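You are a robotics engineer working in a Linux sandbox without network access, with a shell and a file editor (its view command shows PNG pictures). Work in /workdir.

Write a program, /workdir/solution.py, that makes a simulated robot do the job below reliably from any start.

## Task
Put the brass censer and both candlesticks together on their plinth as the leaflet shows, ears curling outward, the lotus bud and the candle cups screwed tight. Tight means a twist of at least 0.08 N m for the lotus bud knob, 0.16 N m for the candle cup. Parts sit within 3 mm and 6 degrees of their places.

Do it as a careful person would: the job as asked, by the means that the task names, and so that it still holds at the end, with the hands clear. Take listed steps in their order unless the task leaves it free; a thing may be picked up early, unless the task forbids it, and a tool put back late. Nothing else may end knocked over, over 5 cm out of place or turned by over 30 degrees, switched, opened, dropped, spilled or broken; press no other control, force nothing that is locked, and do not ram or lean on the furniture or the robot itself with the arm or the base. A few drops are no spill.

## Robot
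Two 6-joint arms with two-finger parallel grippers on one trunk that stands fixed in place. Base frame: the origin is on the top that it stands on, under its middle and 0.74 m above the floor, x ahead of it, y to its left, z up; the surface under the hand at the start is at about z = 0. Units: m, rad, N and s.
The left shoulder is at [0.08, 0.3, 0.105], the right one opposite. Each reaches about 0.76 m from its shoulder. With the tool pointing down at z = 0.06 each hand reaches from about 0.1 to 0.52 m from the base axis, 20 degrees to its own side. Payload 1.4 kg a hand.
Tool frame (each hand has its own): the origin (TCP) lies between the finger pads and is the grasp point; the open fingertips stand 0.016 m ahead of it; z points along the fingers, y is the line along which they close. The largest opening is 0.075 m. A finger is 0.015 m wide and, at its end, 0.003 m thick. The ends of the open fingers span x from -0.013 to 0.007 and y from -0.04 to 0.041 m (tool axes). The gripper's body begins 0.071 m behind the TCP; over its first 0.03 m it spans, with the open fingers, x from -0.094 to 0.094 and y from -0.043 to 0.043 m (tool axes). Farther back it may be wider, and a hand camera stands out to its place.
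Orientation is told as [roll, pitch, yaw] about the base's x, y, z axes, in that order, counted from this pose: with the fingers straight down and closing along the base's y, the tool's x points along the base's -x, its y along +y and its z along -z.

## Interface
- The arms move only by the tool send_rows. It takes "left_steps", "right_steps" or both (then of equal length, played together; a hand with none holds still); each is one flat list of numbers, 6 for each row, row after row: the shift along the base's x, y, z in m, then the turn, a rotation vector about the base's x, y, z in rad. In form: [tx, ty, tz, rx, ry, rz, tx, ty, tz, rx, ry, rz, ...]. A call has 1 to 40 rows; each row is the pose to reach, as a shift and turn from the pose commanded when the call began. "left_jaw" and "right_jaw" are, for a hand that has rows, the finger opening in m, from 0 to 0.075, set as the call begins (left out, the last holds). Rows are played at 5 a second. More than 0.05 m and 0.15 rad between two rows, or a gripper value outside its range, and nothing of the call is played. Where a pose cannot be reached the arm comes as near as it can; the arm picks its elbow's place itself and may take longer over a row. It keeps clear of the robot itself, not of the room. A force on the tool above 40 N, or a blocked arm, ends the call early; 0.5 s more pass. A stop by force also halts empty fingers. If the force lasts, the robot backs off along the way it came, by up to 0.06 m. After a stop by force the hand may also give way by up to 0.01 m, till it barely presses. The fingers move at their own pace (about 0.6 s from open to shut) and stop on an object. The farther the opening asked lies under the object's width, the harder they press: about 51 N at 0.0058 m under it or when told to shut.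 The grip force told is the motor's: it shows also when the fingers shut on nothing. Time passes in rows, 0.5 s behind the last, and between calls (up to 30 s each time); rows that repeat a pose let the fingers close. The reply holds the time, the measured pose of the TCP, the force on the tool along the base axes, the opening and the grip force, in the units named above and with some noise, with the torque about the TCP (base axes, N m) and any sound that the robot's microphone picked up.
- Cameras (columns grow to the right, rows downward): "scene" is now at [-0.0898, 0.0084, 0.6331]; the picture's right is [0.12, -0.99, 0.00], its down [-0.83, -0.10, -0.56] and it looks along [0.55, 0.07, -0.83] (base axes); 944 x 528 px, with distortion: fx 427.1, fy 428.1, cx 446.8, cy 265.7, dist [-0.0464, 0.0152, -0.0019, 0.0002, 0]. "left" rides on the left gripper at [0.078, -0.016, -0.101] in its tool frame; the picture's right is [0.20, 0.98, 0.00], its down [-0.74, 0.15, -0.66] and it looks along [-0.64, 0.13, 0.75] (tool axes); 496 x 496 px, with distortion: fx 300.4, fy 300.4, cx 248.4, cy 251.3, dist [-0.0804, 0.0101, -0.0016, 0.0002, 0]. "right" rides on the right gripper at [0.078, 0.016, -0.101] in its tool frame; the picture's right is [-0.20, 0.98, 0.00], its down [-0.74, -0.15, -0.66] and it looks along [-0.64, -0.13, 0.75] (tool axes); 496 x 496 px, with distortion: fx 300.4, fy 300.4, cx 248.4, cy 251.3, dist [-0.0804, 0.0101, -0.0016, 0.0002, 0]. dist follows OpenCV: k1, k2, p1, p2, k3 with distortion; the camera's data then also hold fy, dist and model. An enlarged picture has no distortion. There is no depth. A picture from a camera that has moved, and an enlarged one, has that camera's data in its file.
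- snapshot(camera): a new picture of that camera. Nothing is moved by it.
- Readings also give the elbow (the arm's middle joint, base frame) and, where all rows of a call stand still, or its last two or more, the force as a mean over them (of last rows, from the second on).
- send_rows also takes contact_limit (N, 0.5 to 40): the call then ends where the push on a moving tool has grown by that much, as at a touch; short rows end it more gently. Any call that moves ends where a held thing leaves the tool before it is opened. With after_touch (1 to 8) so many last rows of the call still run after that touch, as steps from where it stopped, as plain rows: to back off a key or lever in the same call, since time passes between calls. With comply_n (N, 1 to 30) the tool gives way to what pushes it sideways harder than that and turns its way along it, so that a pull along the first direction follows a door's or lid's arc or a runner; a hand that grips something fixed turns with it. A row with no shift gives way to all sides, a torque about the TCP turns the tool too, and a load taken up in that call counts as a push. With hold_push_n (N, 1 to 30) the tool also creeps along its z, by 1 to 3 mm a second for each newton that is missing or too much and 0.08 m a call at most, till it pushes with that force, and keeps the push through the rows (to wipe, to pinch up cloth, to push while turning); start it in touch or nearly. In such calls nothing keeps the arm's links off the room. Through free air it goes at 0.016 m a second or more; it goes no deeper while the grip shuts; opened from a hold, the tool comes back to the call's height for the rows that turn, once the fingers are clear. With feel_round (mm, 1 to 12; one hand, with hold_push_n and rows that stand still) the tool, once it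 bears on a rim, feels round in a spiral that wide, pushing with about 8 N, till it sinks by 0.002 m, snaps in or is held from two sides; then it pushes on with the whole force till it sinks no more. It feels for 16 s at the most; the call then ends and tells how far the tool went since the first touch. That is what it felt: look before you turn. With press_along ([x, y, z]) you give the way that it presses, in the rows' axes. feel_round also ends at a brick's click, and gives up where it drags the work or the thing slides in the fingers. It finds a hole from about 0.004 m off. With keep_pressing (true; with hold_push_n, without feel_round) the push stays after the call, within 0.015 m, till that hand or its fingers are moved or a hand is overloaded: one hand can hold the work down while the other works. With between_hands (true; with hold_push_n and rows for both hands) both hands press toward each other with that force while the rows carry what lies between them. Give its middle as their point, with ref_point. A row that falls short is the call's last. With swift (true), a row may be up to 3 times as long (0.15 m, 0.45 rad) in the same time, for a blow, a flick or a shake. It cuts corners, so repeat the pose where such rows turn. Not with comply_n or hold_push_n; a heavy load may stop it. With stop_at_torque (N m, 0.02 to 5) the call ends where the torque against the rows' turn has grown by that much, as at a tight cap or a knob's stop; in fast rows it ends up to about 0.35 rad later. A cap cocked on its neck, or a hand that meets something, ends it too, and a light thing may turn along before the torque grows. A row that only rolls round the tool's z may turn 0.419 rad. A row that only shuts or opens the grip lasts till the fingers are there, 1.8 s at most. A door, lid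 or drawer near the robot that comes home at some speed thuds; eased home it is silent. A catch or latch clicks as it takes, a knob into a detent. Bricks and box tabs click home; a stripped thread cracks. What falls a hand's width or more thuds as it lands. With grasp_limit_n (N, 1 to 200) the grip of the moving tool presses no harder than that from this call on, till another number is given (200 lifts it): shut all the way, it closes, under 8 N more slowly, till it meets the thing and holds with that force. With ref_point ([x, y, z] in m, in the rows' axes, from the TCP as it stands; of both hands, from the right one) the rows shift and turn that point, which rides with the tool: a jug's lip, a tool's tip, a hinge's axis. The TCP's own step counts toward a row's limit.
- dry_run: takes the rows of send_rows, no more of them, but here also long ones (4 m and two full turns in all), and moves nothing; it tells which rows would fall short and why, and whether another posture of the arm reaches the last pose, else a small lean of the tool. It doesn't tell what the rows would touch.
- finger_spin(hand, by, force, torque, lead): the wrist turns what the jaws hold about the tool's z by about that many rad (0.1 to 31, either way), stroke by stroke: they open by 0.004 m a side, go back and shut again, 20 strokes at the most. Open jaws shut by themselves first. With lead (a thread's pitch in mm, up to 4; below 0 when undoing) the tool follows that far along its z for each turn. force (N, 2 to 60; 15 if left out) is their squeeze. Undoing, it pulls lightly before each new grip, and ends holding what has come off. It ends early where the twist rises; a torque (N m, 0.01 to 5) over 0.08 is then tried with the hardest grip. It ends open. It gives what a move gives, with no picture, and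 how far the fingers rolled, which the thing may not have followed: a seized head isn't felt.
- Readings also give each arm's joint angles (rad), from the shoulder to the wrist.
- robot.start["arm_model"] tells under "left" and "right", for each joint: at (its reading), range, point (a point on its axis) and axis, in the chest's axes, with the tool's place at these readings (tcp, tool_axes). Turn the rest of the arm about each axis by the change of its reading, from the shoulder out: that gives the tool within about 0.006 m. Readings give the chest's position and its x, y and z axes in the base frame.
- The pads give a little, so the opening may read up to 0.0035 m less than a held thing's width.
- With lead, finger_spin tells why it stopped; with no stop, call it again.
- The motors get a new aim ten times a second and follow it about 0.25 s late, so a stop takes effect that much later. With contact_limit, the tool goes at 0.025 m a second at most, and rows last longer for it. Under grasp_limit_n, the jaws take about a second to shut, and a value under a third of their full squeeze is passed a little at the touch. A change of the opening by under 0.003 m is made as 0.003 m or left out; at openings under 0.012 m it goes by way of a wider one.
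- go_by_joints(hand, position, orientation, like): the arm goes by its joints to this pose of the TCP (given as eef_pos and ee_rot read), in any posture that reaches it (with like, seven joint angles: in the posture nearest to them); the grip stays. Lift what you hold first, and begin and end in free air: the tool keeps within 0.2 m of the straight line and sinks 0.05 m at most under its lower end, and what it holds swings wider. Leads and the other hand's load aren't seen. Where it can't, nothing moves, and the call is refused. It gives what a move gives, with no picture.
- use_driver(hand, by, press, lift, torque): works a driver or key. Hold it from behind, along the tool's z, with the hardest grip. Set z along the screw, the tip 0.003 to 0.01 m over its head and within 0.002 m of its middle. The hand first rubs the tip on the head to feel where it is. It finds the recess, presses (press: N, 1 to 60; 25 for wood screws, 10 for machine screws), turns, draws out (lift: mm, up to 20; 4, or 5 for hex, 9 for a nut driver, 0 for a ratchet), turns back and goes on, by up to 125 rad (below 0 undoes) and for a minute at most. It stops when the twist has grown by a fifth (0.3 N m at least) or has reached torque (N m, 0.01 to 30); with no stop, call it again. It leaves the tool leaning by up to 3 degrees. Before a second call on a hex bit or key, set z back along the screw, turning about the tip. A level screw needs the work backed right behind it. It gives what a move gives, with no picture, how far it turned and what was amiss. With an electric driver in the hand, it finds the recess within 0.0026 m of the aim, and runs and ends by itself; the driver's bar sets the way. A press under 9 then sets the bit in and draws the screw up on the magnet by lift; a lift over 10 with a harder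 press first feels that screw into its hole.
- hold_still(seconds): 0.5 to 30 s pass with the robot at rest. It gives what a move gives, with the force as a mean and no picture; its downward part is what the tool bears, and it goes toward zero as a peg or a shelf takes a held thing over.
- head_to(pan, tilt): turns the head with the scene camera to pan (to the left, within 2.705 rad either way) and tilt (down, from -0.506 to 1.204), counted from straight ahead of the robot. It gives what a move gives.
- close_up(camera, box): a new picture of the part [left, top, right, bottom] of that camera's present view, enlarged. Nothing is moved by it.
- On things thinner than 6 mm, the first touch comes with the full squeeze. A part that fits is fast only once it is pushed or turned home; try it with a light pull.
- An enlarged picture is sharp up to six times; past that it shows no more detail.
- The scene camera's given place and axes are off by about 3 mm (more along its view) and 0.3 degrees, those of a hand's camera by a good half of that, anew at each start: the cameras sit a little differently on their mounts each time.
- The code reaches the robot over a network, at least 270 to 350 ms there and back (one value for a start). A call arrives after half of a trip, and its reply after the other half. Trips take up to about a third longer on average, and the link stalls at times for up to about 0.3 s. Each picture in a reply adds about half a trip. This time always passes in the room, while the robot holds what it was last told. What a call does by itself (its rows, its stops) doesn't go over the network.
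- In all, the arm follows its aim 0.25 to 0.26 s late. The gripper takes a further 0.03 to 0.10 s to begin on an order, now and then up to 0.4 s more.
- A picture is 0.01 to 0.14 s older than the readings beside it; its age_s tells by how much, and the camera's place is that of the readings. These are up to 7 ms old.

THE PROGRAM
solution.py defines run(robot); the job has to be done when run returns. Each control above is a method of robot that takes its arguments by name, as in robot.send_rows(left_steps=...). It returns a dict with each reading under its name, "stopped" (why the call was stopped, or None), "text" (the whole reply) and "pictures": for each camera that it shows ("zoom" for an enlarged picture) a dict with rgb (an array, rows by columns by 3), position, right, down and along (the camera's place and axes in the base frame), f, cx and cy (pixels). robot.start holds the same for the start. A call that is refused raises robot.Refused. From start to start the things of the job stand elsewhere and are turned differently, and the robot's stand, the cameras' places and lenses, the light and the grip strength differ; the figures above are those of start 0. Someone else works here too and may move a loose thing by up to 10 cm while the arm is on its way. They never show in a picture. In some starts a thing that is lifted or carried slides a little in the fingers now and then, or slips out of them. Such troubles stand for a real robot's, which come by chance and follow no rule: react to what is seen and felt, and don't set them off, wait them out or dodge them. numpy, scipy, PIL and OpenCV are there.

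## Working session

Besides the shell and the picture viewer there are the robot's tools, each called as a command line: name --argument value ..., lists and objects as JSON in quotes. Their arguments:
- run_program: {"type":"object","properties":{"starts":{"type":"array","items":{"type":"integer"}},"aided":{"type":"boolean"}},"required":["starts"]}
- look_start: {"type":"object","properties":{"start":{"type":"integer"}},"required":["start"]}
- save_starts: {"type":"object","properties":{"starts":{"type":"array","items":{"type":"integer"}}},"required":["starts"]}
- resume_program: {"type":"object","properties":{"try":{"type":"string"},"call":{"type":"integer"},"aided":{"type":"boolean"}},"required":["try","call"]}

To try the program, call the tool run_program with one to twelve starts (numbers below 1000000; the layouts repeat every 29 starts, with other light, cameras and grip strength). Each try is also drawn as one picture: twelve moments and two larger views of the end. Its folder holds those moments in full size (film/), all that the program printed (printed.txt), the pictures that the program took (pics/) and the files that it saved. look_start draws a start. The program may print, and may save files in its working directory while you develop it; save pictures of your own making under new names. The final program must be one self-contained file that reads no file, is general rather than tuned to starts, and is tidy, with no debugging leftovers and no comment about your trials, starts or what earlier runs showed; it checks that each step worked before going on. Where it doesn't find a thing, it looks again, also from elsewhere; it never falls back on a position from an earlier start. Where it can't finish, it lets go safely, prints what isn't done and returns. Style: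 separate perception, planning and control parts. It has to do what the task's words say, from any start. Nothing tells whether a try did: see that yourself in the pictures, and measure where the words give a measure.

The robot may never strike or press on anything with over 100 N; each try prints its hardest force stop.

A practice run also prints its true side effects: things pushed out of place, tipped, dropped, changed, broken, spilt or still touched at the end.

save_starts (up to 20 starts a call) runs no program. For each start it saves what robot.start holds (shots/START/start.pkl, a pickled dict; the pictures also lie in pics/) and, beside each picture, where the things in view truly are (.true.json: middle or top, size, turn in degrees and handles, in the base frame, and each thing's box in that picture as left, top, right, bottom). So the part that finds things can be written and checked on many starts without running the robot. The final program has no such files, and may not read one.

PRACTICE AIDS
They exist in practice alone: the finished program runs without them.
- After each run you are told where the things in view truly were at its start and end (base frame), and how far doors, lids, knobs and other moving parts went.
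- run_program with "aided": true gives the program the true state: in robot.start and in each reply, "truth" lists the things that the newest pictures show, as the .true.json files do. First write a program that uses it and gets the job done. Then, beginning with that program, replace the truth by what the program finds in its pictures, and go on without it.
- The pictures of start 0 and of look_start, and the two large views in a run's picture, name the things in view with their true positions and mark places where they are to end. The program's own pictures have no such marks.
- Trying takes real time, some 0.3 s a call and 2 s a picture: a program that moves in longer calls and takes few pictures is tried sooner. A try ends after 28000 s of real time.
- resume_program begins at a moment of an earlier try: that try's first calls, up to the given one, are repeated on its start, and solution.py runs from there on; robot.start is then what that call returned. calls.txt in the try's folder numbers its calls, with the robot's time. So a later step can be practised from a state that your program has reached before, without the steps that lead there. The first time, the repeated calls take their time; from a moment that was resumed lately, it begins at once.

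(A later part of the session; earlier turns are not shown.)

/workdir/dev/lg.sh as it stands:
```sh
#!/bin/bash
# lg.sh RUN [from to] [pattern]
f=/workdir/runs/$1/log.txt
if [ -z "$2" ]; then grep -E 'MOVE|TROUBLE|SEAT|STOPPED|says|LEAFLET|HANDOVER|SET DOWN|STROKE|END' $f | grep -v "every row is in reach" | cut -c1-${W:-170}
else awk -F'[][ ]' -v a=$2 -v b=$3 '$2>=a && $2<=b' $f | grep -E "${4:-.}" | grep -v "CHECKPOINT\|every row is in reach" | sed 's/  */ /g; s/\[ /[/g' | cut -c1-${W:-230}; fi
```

```bash
cd /workdir && cat src/80_job.py src/56_planner.py
```

```text
# =============================================================================
# The job
# =============================================================================

class Job:
    """Works through the leaflet's steps, always from what the scene is seen to be."""

    TRIES_FOR_A_STEP = 24
    TRIES_WITH_A_GRIP = 7

    def __init__(self, robot):
        rng = np.random.default_rng(0)
        self.driver, self.scene = Driver(robot), Scene()
        self.mover = Mover(self.driver, self.scene, rng)
        self.lookout = Lookout(self.driver, self.scene, self.mover, rng)
        self.planner = Planner(self.driver.arms, self.scene, rng)
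        self.hands = Hands(self.driver, self.scene, self.mover, self.lookout, self.planner)
        self.move, self.sought = None, []

    def assemble(self):
        tries, troubles = collections.Counter(), 0
        while seats := self.scene.pending() or self.final_check():
            tries[seats[0].shape] += 1
            try:
                if troubles:
                    self.recover(troubles)
                self.advance(seats)
                troubles = 0
            except (Trouble, np.linalg.LinAlgError) as trouble:
                log("TROUBLE", trouble)  #D
                troubles += 1
                if tries[seats[0].shape] > self.TRIES_FOR_A_STEP:
                    raise Trouble(str(trouble)) from trouble
            if tries[seats[0].shape] > 2 * self.TRIES_FOR_A_STEP:
                raise Trouble(f"the {seats[0].shape.name} cannot be brought to its seat")
            checkpoint(self)  #D

    def advance(self, seats):
        """Does the next piece of work toward finishing the seats of one step."""
        if self.scene.grip:
            return self.deliver(self.scene.grip, self.move)
        missing = self.scene.missing()
        if missing and (missing != self.sought or seats[0].shape in missing):
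            self.lookout.search()
            self.sought = self.scene.missing()
            if self.scene.pending() != seats:
                return None
        for seat in seats:
            if seat.part:
                return self.hands.tighten(seat)
        self.move = self.planner.next_move(seats)
        log("MOVE", self.move.part.shape.name, self.move.part.pose[:3, 3].round(3), self.move.grasp.side, self.move.part.shape.holds.index(self.move.grasp.hold), round(np.arccos(-self.move.grasp.pose[2, 2]) / DEG), round(self.move.grasp.cost, 1), self.move.seat and (bool(self.move.seat.base), self.move.seat.pose[:3, 3].round(3)))  #D
        return self.hands.take(self.move)

    def deliver(self, grip, move):
        """Brings the gripped part to its seat, by way of the other hand if need be; else sets it down."""
        move.tries += 1
        arm, seat = self.driver.arms[grip.side], move.seat
        if seat and (seat.base is None or seat.base.part) and move.tries <= self.TRIES_WITH_A_GRIP:
            if spin := self.planner.target(seat).spin_for(arm, grip):
                return self.hands.put(seat, *spin)
            if handover := self.planner.handover(grip, seat):
                log("HANDOVER", round(handover.cost, 1), grip.part.shape.holds.index(handover.taking.hold), handover.tool[:3, 3].round(3))  #D
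                return self.hands.hand_over(handover)
        return self.set_down(grip)

    def set_down(self, grip):
        seat = self.planner.place_to_rest(grip)
        log("SET DOWN", seat.pose[:3, 3].round(3))  #D
        self.hands.put(seat, *self.planner.target(seat).spin_for(self.driver.arms[grip.side], grip))

    def recover(self, troubles):
        """Gets the hands clear after trouble; if it lasts, looks at everything anew."""
        self.hands.get_clear()
        if troubles > 1:
            if not self.scene.grip:
                for side in SIDES:
                    self.mover.rise(side)
                    self.mover.park(side)
            self.lookout.check_plinth()
            for direction in self.lookout.HEAD_SEARCH:
                self.lookout.scan(self.driver.turn_head(*direction))

    def final_check(self):
        """Parks the arms and looks the set over. Returns the seats that need more work."""
        with contextlib.suppress(Trouble):
            self.hands.get_clear()
            for side in SIDES:
                self.mover.park(side)
            self.lookout.scan(self.lookout.face(self.scene.plinth.part.middle, 150) or self.driver.snapshot("scene"))
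        return self.scene.pending()

    def let_go(self):
        """Leaves whatever is held on the table, and parks the arms."""
        with contextlib.suppress(Trouble):
            self.hands.get_clear()
        for _ in range(3):
            with contextlib.suppress(Trouble):
                if self.scene.grip:
                    self.set_down(self.scene.grip)
        for side in SIDES:
            with contextlib.suppress(Trouble):
                self.hands.get_clear()
                self.mover.park(side)

    def undone(self):
        return [f"{seat.shape.name} not {'tight' if seat.part else 'in place'}" for seat in self.scene.seats if not seat.done]


def run(robot):
    robot = Recorder(robot)  #D
    job = Job(robot)
    try:
        job.lookout.survey()
        after_survey(job)  #D
        job.assemble()
        print("The censer and both candlesticks are assembled on the plinth.")
    except Trouble as trouble:
        job.let_go()
        print(f"Stopped: {trouble}. Not done: {', '.join(job.undone())}.")
    log("END", job.undone(), "cpu", time.process_time())  #D


# =============================================================================
# Planning: the next move
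# =============================================================================

def parked(arm):
    """Joint angles with the hand out to its side, above all parts."""
    heading = 1.3 * arm.sign
    return arm.backward(tool_pose([*arm.base[:2] + 0.34 * turn(2, heading)[:2, 0], 0.27], heading, 0.7))


def best_lookout(arm, lens, mount, eye, places, weights, scene, rng):
    """The raised posture in which the head (at eye) and the hand's camera see the most weight of places.

    Returns that weight, the posture, and the middle of what the head sees.
    """
    q = rng.uniform([-2.2, -1.2, 0.8, 0, 0.3, -1.9], [2.2, 0.9, 2.9, 1.45, 2.8, 1.9], (6000, 6))
    tools = arm.forward(q)
    q = q[(abs(tools[:, 2, 3] - scene.floor() - 0.1) < 0.06) & (tools[:, 2, 2] < -0.5) & (tools[:, 0, 3] > 0)]
    q = q[arm.margin(q) > 0.08][:400]
    q = q[clearance(arm, q, WIDE_OPEN, scene.things(), floor=scene.floor()) > 0.025][:150]
    lens, choices = copy.copy(lens), [(0.0, parked(arm), places[weights.argmax()])]
    for angles in q:
        frames = arm.true_frames(angles)
        bodies, lens.pose = robot_bodies(arm.side, frames, WIDE_OPEN), frames[6] @ mount
        by_head = weights * ~hidden(eye, places, bodies, 8 * MM)
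        seen = np.maximum(0.7 * by_head, weights * well_seen(lens, places, bodies[3:])).sum()
        choices.append((seen, angles, np.average(places, 0, by_head + 1e-9)))
    return max(choices, key=lambda choice: choice[0])


def best_watch(arm, lens, mount, width, subjects, things, rival, busy, floor, rng):
    """The posture in which an idle hand's camera best shows some bodies; None if none does.

    It is to look level, and across the sight of the other hand's camera at rival. busy has the
    other arm's bodies in each posture that it is to take; the first is the one to see past.
    """
    point = subjects[0].pose[:3, 3]
    q = rng.uniform([-1.5, -1.0, 0.6, -0.6, 0.3, -1.9], [2.4, 1.3, 2.8, 1.45, 2.8, 1.9], (40000, 6))
    tools = arm.forward(q)
    local, sights = apply(inverse(tools @ mount), point), point - apply(tools, mount[:3, 3])
    merits = (norm(np.cross(unit(sights), unit(point - rival))) * norm(unit(sights)[:, :2])
              / (1 + (norm(sights) / 0.45) ** 4))
    merits *= ((norm(local[:, :2]) < 0.6 * local[:, 2]) & (norm(tools[:, :2, 3] - point[:2]) > 0.13)
               & (tools[:, 2, 3] > 0.1) & (tools[:, 2, 2] < -0.3) & (tools[:, 0, 3] > 0.05) & (arm.margin(q) > 0.08))
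    kept = np.argsort(-merits * rng.uniform(0.3, 1, len(q)))[:400]
    kept = kept[merits[kept] > 0]
    kept = kept[clearance(arm, q[kept], width, things + subjects + sum(busy, []), floor=floor) > 0.034][:40]
    choices = [(0.03, None)]
    for index in kept:
        frames = arm.true_frames(q[index])
        view = lens.zoomed(frames[6] @ mount, point, 0.16)
        others = subjects + things + busy[0] + robot_bodies(arm.side, frames, width)[:3]
        outlines = [Outline(view, body, [other for other in others if other is not body], 120) for body in subjects]
        shares = [min(1.0, 1.4 * len(outline) / outline.whole) for outline in outlines]
        choices.append((merits[index] * shares[0] * shares[1] ** 0.5, q[index]))
    return max(choices, key=lambda choice: choice[0])[1]


class Move:
    """A part is taken with a grasp, to go to a seat; with no seat, to a place where it lies better."""

    def __init__(self, part, grasp, seat, cost=0.0):
        self.part, self.grasp, self.seat, self.cost, self.tries = part, grasp, seat, cost, 0


class Planner:
    """Chooses which part goes next, with which hand and grasp, and by what way."""

    EASY, HARD, DETOUR = 7.0, 13.0, 3.0

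    def __init__(self, arms, scene, rng):
        self.arms, self.scene, self.rng = arms, scene, rng
        self.shunned, self.missed = [], collections.Counter()

    @contextlib.contextmanager
    def trying(self, side, tool):
        """Shuns a hand's tool pose from now on if there is trouble with it."""
        self.shunned.append((side, tool))
        yield
        self.shunned.pop()

    @contextlib.contextmanager
    def trying_in_air(self, hold):
        """Makes a hold dearer for handovers from now on if there is trouble with it."""
        self.missed[hold] += 1
        yield
        self.missed[hold] -= 1

    def in_air(self, grasps):
        """The grasps that reach far enough around a part to take it from the other hand."""
        return [Grasp(grasp.side, grasp.hold, grasp.pose, grasp.cost + 2 * self.missed[grasp.hold])
                for grasp in grasps if grasp.hold.depth > 3 * MM]

    def spot(self, shape, pose, rise, without=(), **details):
        others = {OTHER[side]: robot_bodies(side, arm.frames(parked(arm)), WIDE_OPEN)
                  for side, arm in self.arms.items()}
        return Spot(shape, pose, rise, self.scene.things(without), others, shunned=self.shunned, **details)

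    def source(self, part, strict=1.0):
        spot = self.spot(part.shape, part.pose, 35 * MM, [part], part=part, strict=strict)
        spot.rise = max([spot.rise] + [body.box[:, 2].max() - part.pose[2, 3] + HOVER for body in spot.brushed])
        return spot

    def target(self, seat, without=()):
        return self.spot(seat.shape, seat.pose, seat.entry + HOVER, without, seat=seat)

    def blocks(self, part, seat):
        """Whether a loose part is in the way of what goes into a seat."""
        poses = np.array([seat.raised(height) for height in np.linspace(0, seat.entry + HOVER, 4)])
        return gaps_between([(poses, seat.shape.clusters[0], 0.0)], [part]).min() < 2 * MM

    def next_move(self, seats):
        """The first move toward filling one of the seats, which all take the same shape."""
        parts = [part for part in self.scene.loose if part.shape is seats[0].shape]
        for part in self.scene.loose:
            if blocked := [seat for seat in seats if self.blocks(part, seat)]:
                parts, seats = [part], [seat for seat in blocked if seat.shape is part.shape]
        if not parts:
            raise Trouble(f"no {seats[0].shape.name} is to be seen")
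        sources, target = [self.source(part) for part in parts], functools.cache(self.target)
        pairs = [(source, target(seat, (source.part,) * int(norm(source.pose[:2, 3] - seat.pose[:2, 3]) < 0.16)))
                 for source in sources for seat in seats]
        direct = {pair: direct_grasp(self.arms, *pair) for pair in pairs}
        cost = {(a, b): direct[a, b].cost if direct[a, b] else 20 + 5 * norm(a.pose[:3, 3] - b.pose[:3, 3])
                for a, b in pairs}

        def with_twin(pair):
            return 1.001 * cost[pair] + sum(cost[a, b] for a, b in pairs if a is not pair[0] and b.seat is not pair[1].seat)

        moves = []
        for source, target in sorted(pairs, key=with_twin):
            grasp = direct[source, target]
            moves.append(grasp and Move(source.part, grasp, target.seat, grasp.cost))
            if not grasp or grasp.cost > self.EASY:
                moves.append(self.by_relay(source, target))
                if not moves[-1] or moves[-1].cost > self.HARD:
                    moves.append(self.by_handover(source, target))
            if (move := cheapest(moves)) and move.cost < self.HARD:
                return move
        move = cheapest(moves + [self.out_of_a_corner(part, seats) for part in parts])
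        if not move:
            raise Trouble(f"no hand can get at the {parts[0].shape.name}")
        return move

    def out_of_a_corner(self, part, seats):
        """A move that only sees to getting hold of a part, however narrowly."""
        source = self.source(part, 0.35)
        grasps = [grasp for arm in self.arms.values() for grasp in source.grasps(arm)]
        seat = min(seats, key=lambda seat: norm(seat.pose[:2, 3] - part.pose[:2, 3]), default=None)
        extra = self.HARD * (1 + part.times_taken + source.snug)
        return cheapest([Move(part, grasp, seat, grasp.cost + extra + self.rng.random()) for grasp in grasps])

    def by_relay(self, source, target):
        """A move to a place on the table where the part stands, or lies as now, and can be gripped anew."""
        if source.shape is EAR:
            return None
        users = [[arm for arm in self.arms.values() if np.isfinite(spot.table(arm)).any()] for spot in (source, target)]
        lying = [rest for rest in source.shape.rests if abs(rest[2, 2] - source.pose[2, 2]) < 0.1 < 1 - abs(rest[2, 2])]
        places, best = self.free_places(source.part, users)[:10] if all(users) else (), None
        for rest, place in itertools.product([np.eye(4)] + lying[:1], places):
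            for pose in source.shape.turned(rest, 60 * DEG):
                seat = Seat(source.shape, offset=shift(*place) @ pose)
                first = direct_grasp(self.arms, source, self.target(seat, [source.part]))
                second = first and direct_grasp(self.arms, self.spot(source.shape, seat.pose, 35 * MM, [source.part]),
                                                target)
                if second:
                    best = cheapest([best, Move(source.part, first, seat, first.cost + second.cost + self.DETOUR)])
            if best and best.cost < self.EASY + self.DETOUR:
                break
        return best

    def by_handover(self, source, target):
        """A move that passes the part from hand to hand, once if that will do."""
        things = self.scene.things([source.part])
        for way in self.pass_once, self.pass_twice, self.pass_twice:
            if handover := cheapest([way(source.grasps(arm), target, things, 2 * LEAST_GAP) for arm in self.arms.values()]):
                return Move(source.part, handover.giving, target.seat, handover.cost + self.DETOUR)
        return None

    def handover(self, grip, seat):
        """The next handover that the gripped part needs to reach a seat; None if repeated draws find none."""
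        case = [Grasp(grip.side, grip.hold, inverse(grip.pose))], self.target(seat), self.scene.things(), LEAST_GAP
        return next(filter(None, (way(*case) for way in [self.pass_once] * 3 + [self.pass_twice] * 4)), None)

    def pass_once(self, givings, target, things, room):
        """The best handover from one of a hand's grasps to one that serves at the target."""
        takings = self.in_air(target.grasps(self.arms[OTHER[givings[0].side]])) if givings else []
        return cheapest(handovers(self.arms, givings, takings, things, room, self.rng))

    def pass_twice(self, givings, target, things, room):
        """The best handover after which the part can be handed back in a grasp that serves at the target."""
        takings = self.in_air(target.grasps(self.arms[givings[0].side])) if givings else []
        if not takings:
            return None
        pairs = roomy_pairs(givings, self.in_air(free_grasps(target.shape, OTHER[givings[0].side])), room, self.rng)
        between = list(dict.fromkeys(taking for _, taking, _ in pairs))
        onward = handovers(self.arms, between, takings, things, 2 * LEAST_GAP, self.rng)
        between = [Grasp(back.giving.side, back.giving.hold, back.giving.pose, back.cost) for back in onward]
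        return cheapest(handovers(self.arms, givings, between, things, room, self.rng))

    def free_places(self, part, users):
        """Places on the table with room for a part, well apart; first those handy to an arm of each group."""
        places = level_grid((0.05, 0.52), (-0.7, 0.7), 0.02, 0.0).reshape(-1, 3)
        places = places[(places[:, :2] @ self.scene.table[:, :2].T + self.scene.table[:, 2]).max(1) < 0]
        room = np.min([body.shape.distance(apply(inverse(body.pose), places + 0.015 * UP))
                       for body in self.scene.things([part]) + [POST_BODY]], 0) - part.shape.high[0]
        costs = (0.03 / np.maximum(room, MM)) ** 2
        for arms in users:
            costs += np.min([((norm(places[:, :2] - arm.base[:2]) - 0.35) / 0.15) ** 4 for arm in arms], 0)
        chosen = []
        for index in np.argsort(costs):
            if room[index] > 0.012 and all(norm(places[index] - other) > 0.05 for other in chosen):
                chosen.append(places[index])
        return chosen

    def place_to_rest(self, grip):
        """A seat on the table where the gripped part can be left: as it stands or lies, or else as it is held."""
        shape, arm = grip.part.shape, self.arms[grip.side]
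        places = self.free_places(grip.part, [[arm], [arm], [self.arms[OTHER[grip.side]]]])[:12]
        held = [tool_pose([0, 0, 0], 0, tilt) @ turn(2, roll) @ grip.pose for tilt in (0, 0.5, 1) for roll in (0, 1.5, -1.5)]
        held = [shift(*-apply(pose, shape.centre)[:2], -apply(pose, shape.corners)[:, 2].min()) @ pose for pose in held]
        lying, held = (sorted(rests, key=lambda rest: apply(rest, shape.centre)[2]) for rests in (shape.rests, held))
        rests = lying[:2] + [np.eye(4)] if shape is EAR else [np.eye(4)] + lying[:2]
        for rest, place in itertools.product(rests + held, places):
            for pose in self.rng.permutation(shape.turned(rest, 30 * DEG)):
                seat = Seat(shape, offset=shift(*place) @ pose)
                room = gaps_between([(seat.pose[None], shape.clusters[0], 0.0)], self.scene.things())[0]
                if room > 0.01 and self.target(seat).spin_for(arm, grip):
                    return seat
        raise Trouble(f"there is no place to set the {shape.name} down")

    def stroke(self, seat, press, longest):
        spot = self.spot(seat.shape, seat.pose, 0.0, [seat.part])
        return cheapest([best_stroke(arm, spot, press, longest) for arm in self.arms.values()])
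```

```bash
cd /workdir && cat src/75_hands.py; grep -n "times_taken" src/*.py; grep -E "MOVE lotus|HANDOVER|TROUBLE|SET DOWN" runs/028_start42/log.txt | cut -c1-160
```

```text
# =============================================================================
# Control: taking, seating and screwing
# =============================================================================

class Hands:
    """The work at the parts. engaged tells which hands are at one, with the hold that each uses."""

    STAND_OFF = 0.12
    LIGHT_PRESS, FIRM_PRESS = 3.0, 16.0
    TAPS = np.array([(0, 0), (0, 0), (1.4, 0), (-1.4, 0), (0, 1.4), (0, -1.4)])

    def __init__(self, driver, scene, mover, lookout, planner):
        self.driver, self.scene, self.mover, self.lookout, self.planner = driver, scene, mover, lookout, planner
        self.engaged, self.free_height = {}, None

    def glide(self, side, pose, *arguments, **options):
        self.mover.check(side, self.driver.glide(side, pose, *arguments, **options))

    def approach(self, side, tool, jaw=None):
        """Takes a hand to a pose, and looks from a way off whether things still stand as known."""
        arm = self.driver.arms[side]
        route = self.mover.route(side, arm.solve(tool, 0.0, self.driver.payload[side]), jaw or 0.0)
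        far = np.flatnonzero(norm(arm.forward(route)[:, :3, 3] - tool[:3, 3]) > self.STAND_OFF)
        pause = min(far[-1] + 1, len(route) - 1) if len(far) else 0
        if pause:
            self.mover.follow(side, route[:pause], jaw and min(jaw, self.driver.width(side)))
        if self.lookout.review(side, tool[:3, 3]):
            raise Trouble("things have been moved")
        self.mover.follow(side, route[pause:], jaw)

    def enter(self, grasp, tool):
        """Brings the open fingers around a part from in front of it."""
        side = grasp.side
        if norm(apply(inverse(tool), self.driver.pose(side)[:3, 3])[:2]) > 5 * MM:
            self.glide(side, self.mover.backed_off(side, tool))
        self.engaged[side] = grasp.hold
        self.glide(side, tool @ shift(z=-12 * MM))
        for _ in range(3):
            self.glide(side, tool, 0.006)
            if norm(difference(self.driver.pose(side), tool)[:3]) < 1.8 * MM:
                break

    def check_width(self, side, hold, name):
        log("  shut", self.driver.width(side), self.driver.readings[side + "_gripper_force"])  #D
        if abs(self.driver.width(side) + MM - hold.width) > 4.5 * MM:
            raise Trouble(f"the fingers have not shut on the {name}")

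    def shut_on(self, part, grasp):
        """Grips a measured part; returns the grip."""
        side, tool = grasp.side, part.pose @ grasp.pose
        self.enter(grasp, tool)
        log("  at grasp", mm(difference(self.driver.pose(side), tool)))  #D
        pose = inverse(self.driver.pose(side)) @ part.pose
        self.mover.check(side, self.driver.set_jaw(side, 0.0))
        self.check_width(side, grasp.hold, part.shape.name)
        pose[1, 3] -= apply(pose, grasp.hold.point)[1]
        self.driver.load_point[side] = apply(pose, part.shape.centre)
        return Grip(side, part, grasp.hold, pose)

    def open_and_leave(self, side):
        """Takes all force off a part, opens the fingers, and backs off along them."""
        here, hold = self.driver.pose(side), self.engaged.pop(side)
        self.driver.trim[side] = np.zeros(6)
        self.driver.glide(side, here, learn=False, payload=0.0)
        self.driver.set_jaw(side, hold.opening)
        self.glide(side, self.mover.backed_off(side, here), learn=False)

    def get_clear(self):
        """Takes the hands away from the parts that they are at; a gripped part is lifted free."""
        for side in list(self.engaged):
            if self.mover.grip(side):
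                here = self.driver.pose(side)
                del self.engaged[side]
                self.glide(side, shift(z=max(self.free_height - here[2, 3], 0)) @ here, 0.006,
                           payload=self.scene.grip.part.shape.mass)
            else:
                self.open_and_leave(side)

    def take(self, move):
        """Picks a loose part up."""
        part, grasp, side = move.part, move.grasp, move.grasp.side
        self.mover.park(OTHER[side])
        with self.planner.trying(side, part.pose @ grasp.pose):
            self.approach(side, self.mover.backed_off(side, part.pose @ grasp.pose), grasp.hold.opening)
            self.lookout.locate(part)
            spot, tool = self.planner.source(part), part.pose @ grasp.pose
            if not np.isfinite(spot.costs(self.driver.arms[side], grasp.hold, tool[None], strict=0.2)[0]):
                raise Trouble(f"the {part.shape.name} needs another grasp")
            if not self.driver.can_reach(side, [tool, shift(z=spot.rise) @ tool]):
                raise Trouble(f"the {side} hand does not get at the {part.shape.name} this way")
            grip = self.shut_on(part, grasp)
            self.scene.forget(part)
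            self.scene.fixtures += post_under(part)
            part.times_taken += 1
            self.scene.grip, self.free_height = grip, tool[2, 3] + spot.rise
            self.glide(side, shift(z=spot.rise) @ tool, 0.008, payload=part.shape.mass)
            log("  lifted", mm(difference(self.driver.pose(side), shift(z=spot.rise) @ tool)), self.driver.width(side))  #D
            self.lookout.measure_grip()
            self.mend_slide(grip, spot)
            if spot.snug:
                self.shed_block(grip, spot, tool)
            del self.engaged[side]

    def mend_slide(self, grip, spot):
        """If a part slid in the fingers as it was lifted: lifts it higher, or sets it back if it is barely held."""
        side, here = grip.side, self.driver.pose(grip.side)
        *aside, lift = (grip.part.pose - spot.pose)[:3, 3]
        if lift > spot.rise - 7 * MM:
            return
        log("SLID", np.round(aside, 4), round(lift, 4), round(grip.bite, 4))  #D
        in_line = norm(np.array(aside)) < 3 * MM or lift < 0.018 or not spot.snug
        if in_line and (grip.bite < 5 * MM or (spot.snug and lift < 0.018)):
            self.glide(side, shift(z=-max(lift, 0)) @ here, 0.004, learn=False)
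            grip.part.pose = spot.pose
            self.scene.fill(Seat(spot.shape), grip.part)
            raise Trouble(f"the {spot.shape.name} slid in the fingers")
        self.free_height = here[2, 3] + spot.rise - lift
        self.glide(side, shift(z=spot.rise - lift) @ here, 0.006)

    def shed_block(self, grip, spot, tool):
        """If the light block has come up with an ear, sets it down again and rocks the ear out of it."""
        side, mouth = grip.side, standing(*spot.pose[:2, 3], EAR_POST.high[2] / 2, yaw_of(spot.pose))
        for rocking in 3 * DEG, 6 * DEG, None:
            if not self.lookout.block_hangs(grip):
                return
            self.glide(side, tool, 0.006, learn=False)
            if rocking:
                heights = np.arange(0, 0.024, 0.0008)
                angles = rocking * np.sin(heights / 0.0008 * np.pi / 3)
                lifts = np.array([shift(z=height) for height in heights])
                poses = lifts @ mouth @ turn(0, angles) @ turn(1, angles / 2) @ inverse(mouth) @ tool
                arm = self.driver.arms[side]
                self.mover.check(side, self.driver.trace(side, poses[arm.margin(arm.solve(poses)) > 0]))
                self.glide(side, shift(z=spot.rise) @ tool, 0.008)
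        grip.part.pose = spot.pose
        self.scene.fill(Seat(EAR), grip.part)
        raise Trouble("the ear sticks in its block")

    def hand_over(self, handover):
        """Passes the gripped part to the other hand."""
        giver, taking, part = self.scene.grip.side, handover.taking, self.scene.grip.part
        self.mover.park(taking.side)
        self.mover.travel(giver, self.driver.arms[giver].solve(handover.tool))
        self.lookout.measure_grip()
        before = self.driver.arms[taking.side].solve(part.pose @ taking.pose @ shift(z=-BACK_OFF))
        self.mover.travel(taking.side, before, taking.hold.opening)
        with self.planner.trying_in_air(taking.hold):
            grip = self.shut_on(self.lookout.sight_offered(taking.side), taking)
        self.engaged[giver], grip.part = self.scene.grip.hold, part
        self.scene.grip = grip
        del self.engaged[taking.side]
        self.glide(taking.side, self.driver.pose(taking.side), learn=False, payload=part.shape.mass)
        self.open_and_leave(giver)
        self.lookout.measure_grip()

    def put(self, seat, spin, sweep):
        """Brings the gripped part to a seat, lowers it home, and lets it go."""
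        grip, side = self.scene.grip, self.scene.grip.side
        arm = self.driver.arms[side]

        def tool(height, aside=(0, 0)):
            return seat.raised(height) @ shift(*aside) @ turn(2, spin) @ inverse(grip.pose)

        arrivals = np.array([tool(seat.entry + height) for height in (26 * MM, 20 * MM, 14 * MM, HOVER)])
        self.mover.park(OTHER[side])
        q = arm.solve(arrivals)
        roomy = (arm.margin(q) > JOINT_MARGIN) & (self.mover.gaps(side, np.nan_to_num(q)) > LEAST_GAP)
        with self.planner.trying(side, tool(0)):
            self.approach(side, arrivals[np.argmax(roomy) if roomy.any() else -1])
        if seat.base:
            ways = [tool(seat.entry + 3 * MM), tool(0), tool(0) @ shift(z=-BACK_OFF)]
            ways += [seat.pose @ turn(2, spin - share * sweep) @ inverse(grip.pose) for share in (0.5, 1) if seat.twist]
            self.lookout.watch(seat, Body(seat.shape, ways[0] @ grip.pose), side, ways)
        self.lookout.measure_grip(seat if seat.base else None)
        if not np.isfinite(self.planner.target(seat).costs(arm, grip.hold, tool(0)[None], strict=0.2)[0]):
            raise Trouble(f"the {seat.shape.name} has shifted in the fingers")
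        self.engaged[side], self.free_height = grip.hold, tool(seat.entry + HOVER)[2, 3]
        for aside in self.TAPS * seat.play:
            if seat.base:
                self.line_up(seat, functools.partial(tool, aside=aside))
            if self.lower(seat, functools.partial(tool, aside=aside)):
                break
            self.glide(side, tool(seat.entry + 5 * MM), 0.006, learn=False, payload=seat.shape.mass)
        else:
            raise Trouble(f"the {seat.shape.name} does not go into its seat")
        grip.part.pose = self.driver.pose(side) @ grip.pose
        self.scene.fill(seat, grip.part)
        seat.tight = False
        if seat.twist:
            self.turn(seat, Grasp(side, grip.hold, inverse(grip.pose)), spin, spin - sweep, self.LIGHT_PRESS)
        self.open_and_leave(side)
        if seat.base:
            self.lookout.inspect(seat)
        else:
            self.lookout.locate(grip.part)

    def line_up(self, seat, tool):
        """Holds the gripped part just over its seat, until the pictures show it in line."""
        grip, side = self.scene.grip, self.scene.grip.side

        def miss():
            return difference(self.driver.pose(side) @ grip.pose, tool(seat.entry) @ grip.pose)

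        self.glide(side, tool(seat.entry + 6 * MM), 0.004)
        for _ in range(4):
            for height in (4 * MM, 2.5 * MM, 2.5 * MM, 2.5 * MM, 2.5 * MM):
                if miss()[2] < 4.5 * MM and norm(miss()[:2]) < 0.75 * seat.play:
                    break
                self.glide(side, tool(seat.entry + height), 0.004)
                log("   settle", mm(miss()))  #D
            self.lookout.measure_grip(seat)
            log("  miss", mm(miss()), self.driver.width(side))  #D
            if norm(miss()[:2]) < seat.play and norm(miss()[3:]) < 1.5 * DEG:
                return

    def lower(self, seat, tool):
        """Lowers the gripped part. Returns whether it went home, or onto its thread."""
        grip, side = self.scene.grip, self.scene.grip.side

        def height():
            return (self.driver.pose(side) @ grip.pose)[2, 3] - seat.pose[2, 3]

        for stage in np.arange(seat.entry - 7 * MM, 5 * MM, -30 * MM):
            self.glide(side, tool(stage), 0.003 if stage > seat.entry - 0.01 else 0.006, learn=False)
            log("  down", round(stage / MM), mm(difference(self.driver.pose(side), tool(stage))))  #D
            if height() > stage + 4.5 * MM:
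                return False
        self.glide(side, tool(seat.thread - 2 * MM), 0.004, learn=False, payload=-0.1, late=True)
        log("  home", mm(difference(self.driver.pose(side), tool(seat.thread))), self.driver.readings[side + "_wrist_force"])  #D
        if not seat.base or seat.entry > 20 * MM:
            return not seat.base or -5 * MM < height() < 5.5 * MM
        self.lookout.measure_grip(seat)
        log("  depth", (np.array(seat.error(grip.part)) / [MM, MM, DEG]).round(1), round(lean_of(grip.part.pose) / DEG, 1))  #D
        corners = apply(inverse(seat.pose) @ grip.part.pose, seat.shape.corners[seat.shape.corners[:, 2] == 0])
        return height() < seat.thread + 1.1 * MM if seat.thread else corners[:, 2].max() < seat.entry - 2 * MM

    def stroke_poses(self, seat, grasp, azimuths):
        return seat.raised(seat.error(seat.part)[1]) @ turn(2, azimuths) @ grasp.pose

    def turn(self, seat, grasp, begin, end, press, limit=None):
        """Shuts on a screwed part and turns it clockwise, pressing down.

        With a limit (N m) the turn ends where the twist reaches it. Returns whether it did.
        """
        side, load = grasp.side, -press / GRAVITY
        self.driver.load_point[side] = apply(inverse(grasp.pose), grasp.hold.point)
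        start = self.stroke_poses(seat, grasp, np.full(6, begin))
        loads = np.interp(range(6), (2, 5), (self.driver.payload[side], load))
        self.mover.check(side, self.driver.trace(side, start, loads, jaw=0.0))
        self.check_width(side, grasp.hold, seat.shape.name)
        azimuths = np.linspace(begin, end, int((begin - end) / (0.05 if limit else 0.125)) + 2)[1:]
        stopped = self.driver.trace(side, self.stroke_poses(seat, grasp, azimuths), stop_at_torque=limit or 0.7)
        local = inverse(seat.pose) @ self.driver.pose(side) @ inverse(grasp.pose)
        log("  turn", press, limit, round(begin / DEG), round(end / DEG), round(wrap(yaw_of(local) - end) / DEG), (local[:3, 3] / MM).round(1), round(lean_of(local) / DEG, 1), stopped, self.driver.readings[side + "_wrist_force"], self.driver.readings[side + "_moment"], self.driver.width(side))  #D
        turned = wrap(begin - yaw_of(local))
        sunk = min(max(turned, 0) / (2 * np.pi) * PITCH, max(seat.error(seat.part)[1], 0))
        seat.part.pose = seat.part.pose @ shift(z=-sunk)
        if stopped and not (limit and "torque" in stopped):
            self.mover.check(side, stopped)
        return bool(stopped) and turned < 25 * DEG

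    def come_round(self, seat, stroke, azimuth):
        """Lets a screwed part go, and takes the open hand around it to an azimuth."""
        grasp, side = stroke.grasp, stroke.grasp.side
        middle = (stroke.begin + stroke.end) / 2
        now = middle + wrap(yaw_of(inverse(seat.pose) @ self.driver.pose(side) @ inverse(grasp.pose)) - middle)
        if self.driver.payload[side]:
            loads = np.linspace(self.driver.payload[side], 0, 3)[1:]
            self.mover.check(side, self.driver.trace(side, self.stroke_poses(seat, grasp, np.full(2, now)), loads))
        azimuths = np.r_[[now] * 3, np.linspace(now, azimuth, int(abs(azimuth - now) / 0.13) + 2)[1:], azimuth]
        self.mover.check(side, self.driver.trace(side, self.stroke_poses(seat, grasp, azimuths), jaw=grasp.hold.opening))

    @contextlib.contextmanager
    def around(self, seat, press, longest):
        """Keeps open fingers around a screwed part for a while; gives the stroke that they are to make."""
        stroke = self.planner.stroke(seat, press, longest)
        if stroke is None:
            raise Trouble(f"no hand can turn the {seat.shape.name}")
        grasp, side = stroke.grasp, stroke.grasp.side
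        log("STROKE", side, press, round(np.arccos(-grasp.pose[2, 2]) / DEG), (np.array([stroke.entry, stroke.begin, stroke.end]) / DEG).round(), round(stroke.cost, 1))  #D
        self.mover.park(OTHER[side])
        tools = self.stroke_poses(seat, grasp, np.r_[stroke.entry, np.linspace(stroke.begin, stroke.end, 4)])
        with self.planner.trying(side, tools[0]):
            self.approach(side, self.mover.backed_off(side, tools[0]), grasp.hold.opening)
            self.lookout.watch(seat, seat.part, side, tools)
            self.lookout.inspect(seat)
            self.enter(grasp, self.stroke_poses(seat, grasp, stroke.entry))
            yield stroke
            self.come_round(seat, stroke, stroke.entry)
            self.open_and_leave(side)

    def run_down(self, seat):
        """Screws a part down lightly, until it is seen to sit on its base."""
        with self.around(seat, self.LIGHT_PRESS, 10) as stroke:
            each, idle = (stroke.begin - stroke.end) / (2 * np.pi) * PITCH, 0
            while (height := seat.error(seat.part)[1]) > 0.5 * MM and idle < 2:
                count = int(min(6, np.ceil(height / each)))
                for _ in range(count):
                    self.come_round(seat, stroke, stroke.begin)
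                    self.turn(seat, stroke.grasp, stroke.begin, stroke.end, self.LIGHT_PRESS * (1 + idle))
                self.come_round(seat, stroke, stroke.entry)
                self.lookout.inspect(seat)
                idle += height - seat.error(seat.part)[1] < 0.3 * count * each
        if height > seat.thread - MM:
            self.scene.fill(Seat(seat.shape), seat.part)
        if height > 1.5 * MM:
            raise Trouble(f"the {seat.shape.name} does not screw down")

    def tighten(self, seat):
        """Screws a part home, pressing so that what it sits on bears the twist, until that is felt twice."""
        if seat.error(seat.part)[1] > 0.8 * MM:
            self.run_down(seat)
        felt = 0
        with self.around(seat, self.FIRM_PRESS, 5) as stroke:
            for _ in range(12):
                self.come_round(seat, stroke, stroke.begin)
                held = self.turn(seat, stroke.grasp, stroke.begin, stroke.end, self.FIRM_PRESS, 1.3 * seat.twist)
                felt = felt + 1 if held else max(felt - 0.5, 0)
                if felt >= 2:
                    self.come_round(seat, stroke, stroke.begin)
                    self.turn(seat, stroke.grasp, stroke.begin, stroke.end, self.FIRM_PRESS, 2.2 * seat.twist)
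                    break
        self.lookout.inspect(seat)
        seat.tight = felt >= 2 and seat.error(seat.part)[1] < 1.2 * MM
        if not seat.tight:
            raise Trouble(f"the {seat.shape.name} is not felt to be tight")


src/23_scene.py:8:    hand, times_taken = None, 0
src/56_planner.py:150:        extra = self.HARD * (1 + part.times_taken + source.snug)
src/75_hands.py:94:            part.times_taken += 1
[142 250s] TROUBLE the censer stand is not where it was
[228 381s] TROUBLE the candlestick foot is not where it was
[362 577s] MOVE lotus bud [ 0.179 -0.32   0.011] right 0 90 4.3 (True, array([ 0.299, -0.054,  0.168]))
[377 605s] HANDOVER 8.3 0 [ 0.272 -0.086  0.273]
[388 629s] TROUBLE the fingers have not shut on the lotus bud
[391 634s] HANDOVER 8.3 0 [0.36  0.044 0.233]
[404 661s] TROUBLE the fingers have not shut on the lotus bud
[418 678s] HANDOVER 9.7 0 [0.336 0.039 0.251]
```

```bash
cd /workdir && W=170 dev/lg.sh 028_start42 362 440 | grep -v "settle\|scan\|CHECK" | head -60; cat /tmp/id3_0.txt
```

```text
[362 577s] inspect r lid [-0.3 -0.3 0. -0. -0.2 -0.1] 0.81 14:0.88,74:0.78,110:0.82 ERR[0.2 -1.1 0. ] | stack [-0. 0. 0. 0. -0. 0.] 0.76 101:0.78,35:0.80,77:0.72 cam[0. -
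[362 577s] inspect r lid [-0.3 -0.3 0.1 -0.1 -0.2 -0.1] 0.81 14:0.88,74:0.78,110:0.82 ERR[0.2 -1.1 0.1] | stack [-0. 0. 0. 0. -0. 0.] 0.76 101:0.77,35:0.80,77:0.73 cam[-0
[362 577s] SEAT censer lid [0.4 0. 0.2] 0.2
[362 577s] MOVE lotus bud [0.179 -0.32 0.011] right 0 90 4.3 (True, array([0.299, -0.054, 0.168]))
[370 596s] locate s bud [-0.1 0.5 -0.2 -0.5 0.2 -1. ] 0.85 118:0.84,194:0.85 ERR[0.3 -1.3 0.4] cam[0.3 -0. 0.2]
[373 601s] at grasp [0.4 0.2 0.4 0. 0. 0.1]
[374 603s] shut 0.0236 56.5
[375 605s] lifted [-1.1 0.6 -1.6 0.1 -0. -0. ] 0.0236
[377 605s] grip s bud [0.6 0.3 0.4 -0.3 -0.4 -0.1] 0.88 105:0.89,145:0.87 ERR[-0.3 -0.4 0.6] cam[0. 0.1 0. ]
[377 605s] HANDOVER 8.3 0 [0.272 -0.086 0.273]
[380 611s] grip s bud [-0.2 0.4 0.9 -0.1 -0.1 0. ] 0.80 141:0.71,147:0.88 ERR[0.2 -0.4 0.8] cam[-0.1 -0.3 -0. ]
[382 619s] offered s bud [-0.3 0.7 0.5 -0. 0. -0. ] 0.75 136:0.75 ERR[-0.1 0.3 0.3] cam[0.2 -0.4 -0.3]
[387 627s] at grasp [-2.9 2.1 -1.2 0.9 0.2 -0.3]
[388 629s] shut 0.0 39.2
[388 629s] TROUBLE the fingers have not shut on the lotus bud
[391 634s] HANDOVER 8.3 0 [0.36 0.044 0.233]
[397 645s] grip s bud [-0.5 1.4 0.4 1.3 0.7 1.4] 0.81 216:0.78,110:0.87 ERR[-0.2 -0.8 0.5] cam[-0.1 0.1 -0.2]
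[399 653s] offered s bud [-0.4 1.1 0.1 0.1 0. 0.1] 0.73 137:0.73 ERR[-0.6 0.3 0.6] cam[0.2 -0.6 -0. ]
[403 659s] at grasp [-2.7 -1.3 -0.5 0.2 0.5 -0.8]
[404 661s] shut 0.0 27.6
[404 661s] TROUBLE the fingers have not shut on the lotus bud
[412 668s] plinth linth [8.1 -1.5 0. 0. 0. -1.7] 0.88 137:0.89,110:0.87,89:0.88 ERR[0.1 -0.5 3.5]
[418 678s] HANDOVER 9.7 0 [0.336 0.039 0.251]
[424 688s] grip s bud [-0.5 0.5 0.2 0.6 0.1 0.6] 0.77 179:0.72,108:0.86 ERR[0.5 -0.9 0.1] cam[-0. -0.3 -0.1]
[426 695s] offered s bud [-0.6 0.8 0.7 0. 0.1 -0. ] 0.78 138:0.78 ERR[-0.1 -0.1 0.8] cam[0.3 -0.4 -0.4]
[430 702s] at grasp [-1.1 0.2 0.2 -0. 0.1 -0.3]
[431 704s] shut 0.0201 57.2
[438 710s] grip s bud [0.6 1.7 2.6 0.6 0.3 0.6] 0.56 97:0.56,41:0.54 ERR[-7.8 4.2 8.8] cam[1. 0.1 0.4] cam[-0.4 -0. 0. ]
[438 710s] grip s bud [0.7 2. 2.6 0.6 -0.3 0.9] 0.55 95:0.57,40:0.50 ERR[-7.8 4.4 8.7] cam[0.8 -0.2 0.1] cam[-0.4 0.1 0.2]
[438 710s] grip s bud [3.1 -1.3 0.5 -0.6 -1.9 0.8] 0.66 145:0.84,76:0.33 ERR[-5.8 1.4 1. ] cam[-0.4 2.1 1. ] cam[0.7 -0.6 -0.9]
[438 710s] grip s bud [-5.7 1.2 3.6 -0.2 4.4 -2.1] 0.80 141:0.82,113:0.77 ERR[0.9 -1. -0.7] cam[-0.7 -0.5 -0.3] cam[0.2 0.1 0. ]
[438 710s] grip s bud [-3.7 1.1 1.2 0.3 2. -0.4] 0.51 166:0.55,108:0.46 ERR[4.2 -2.1 -4.7] cam[-0.5 0. -0. ] cam[0.2 0. -0.1]
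[438 710s] grip s bud [-0.4 0.6 2.5 0.5 -0.7 1.1] 0.44 197:0.47,110:0.40 ERR[8.7 -4.8 -7.7] cam[0.1 -1.1 -0.5] cam[-0.3 0.3 0.4]
[438 710s] grip s bud [-0.8 1.1 3. 0. -6.3 3.1] 0.83 139:0.85,117:0.81 ERR[1.7 -0.5 -0.3] cam[-0.7 -0.5 -0.4] cam[0.2 0.2 0.1]
[438 710s] grip s bud [-0.8 -0.5 1.6 -0.6 1.5 -1.4] 0.41 171:0.39,120:0.43 ERR[10. -5.2 -8.3] cam[0. 0.8 0.6] cam[0.2 -0.2 -0.4]
[438 710s] grip s bud [0.6 -0.1 -0.2 0.2 2.3 -0.7] 0.54 158:0.58,104:0.47 ERR[3. -2.2 -3.8] cam[0.8 -0.2 0.2] cam[-0.4 0.1 0.1]
[438 710s] grip s bud [-1.9 -0.6 -0.1 0.1 0.4 0. ] 0.48 157:0.56,112:0.38 ERR[3.7 -2.1 -3.2] cam[-0.2 -0.8 -0.6] cam[-0.1 0.2 0.3]
[438 710s] grip s bud [-4.1 1.9 3.2 0.5 0.3 0.6] 0.45 154:0.40,107:0.52 ERR[4.9 -1.7 -3.4] cam[-0.7 -0.6 -0.4] cam[0.2 0.2 0.1]
[438 710s] grip s bud [-0.5 -0.1 0.8 0.2 -2.8 1.4] 0.45 211:0.48,88:0.38 ERR[12.1 -4.9 -9. ] cam[-0.2 -1.1 -0.6] cam[-0.1 0.3 0.4]
[438 710s] doubt [(22, 0.68, 0.28), (111, 1.35, 0.03)] True 12.1
026_start15 90 new ('censer bowl', 0.79, 82, 2) old None
026_start38 78 new ('censer ear', 0.83, -78, 1) old ('censer ear', -78)
026_start5 79 new None old ('censer ear', -74)
```

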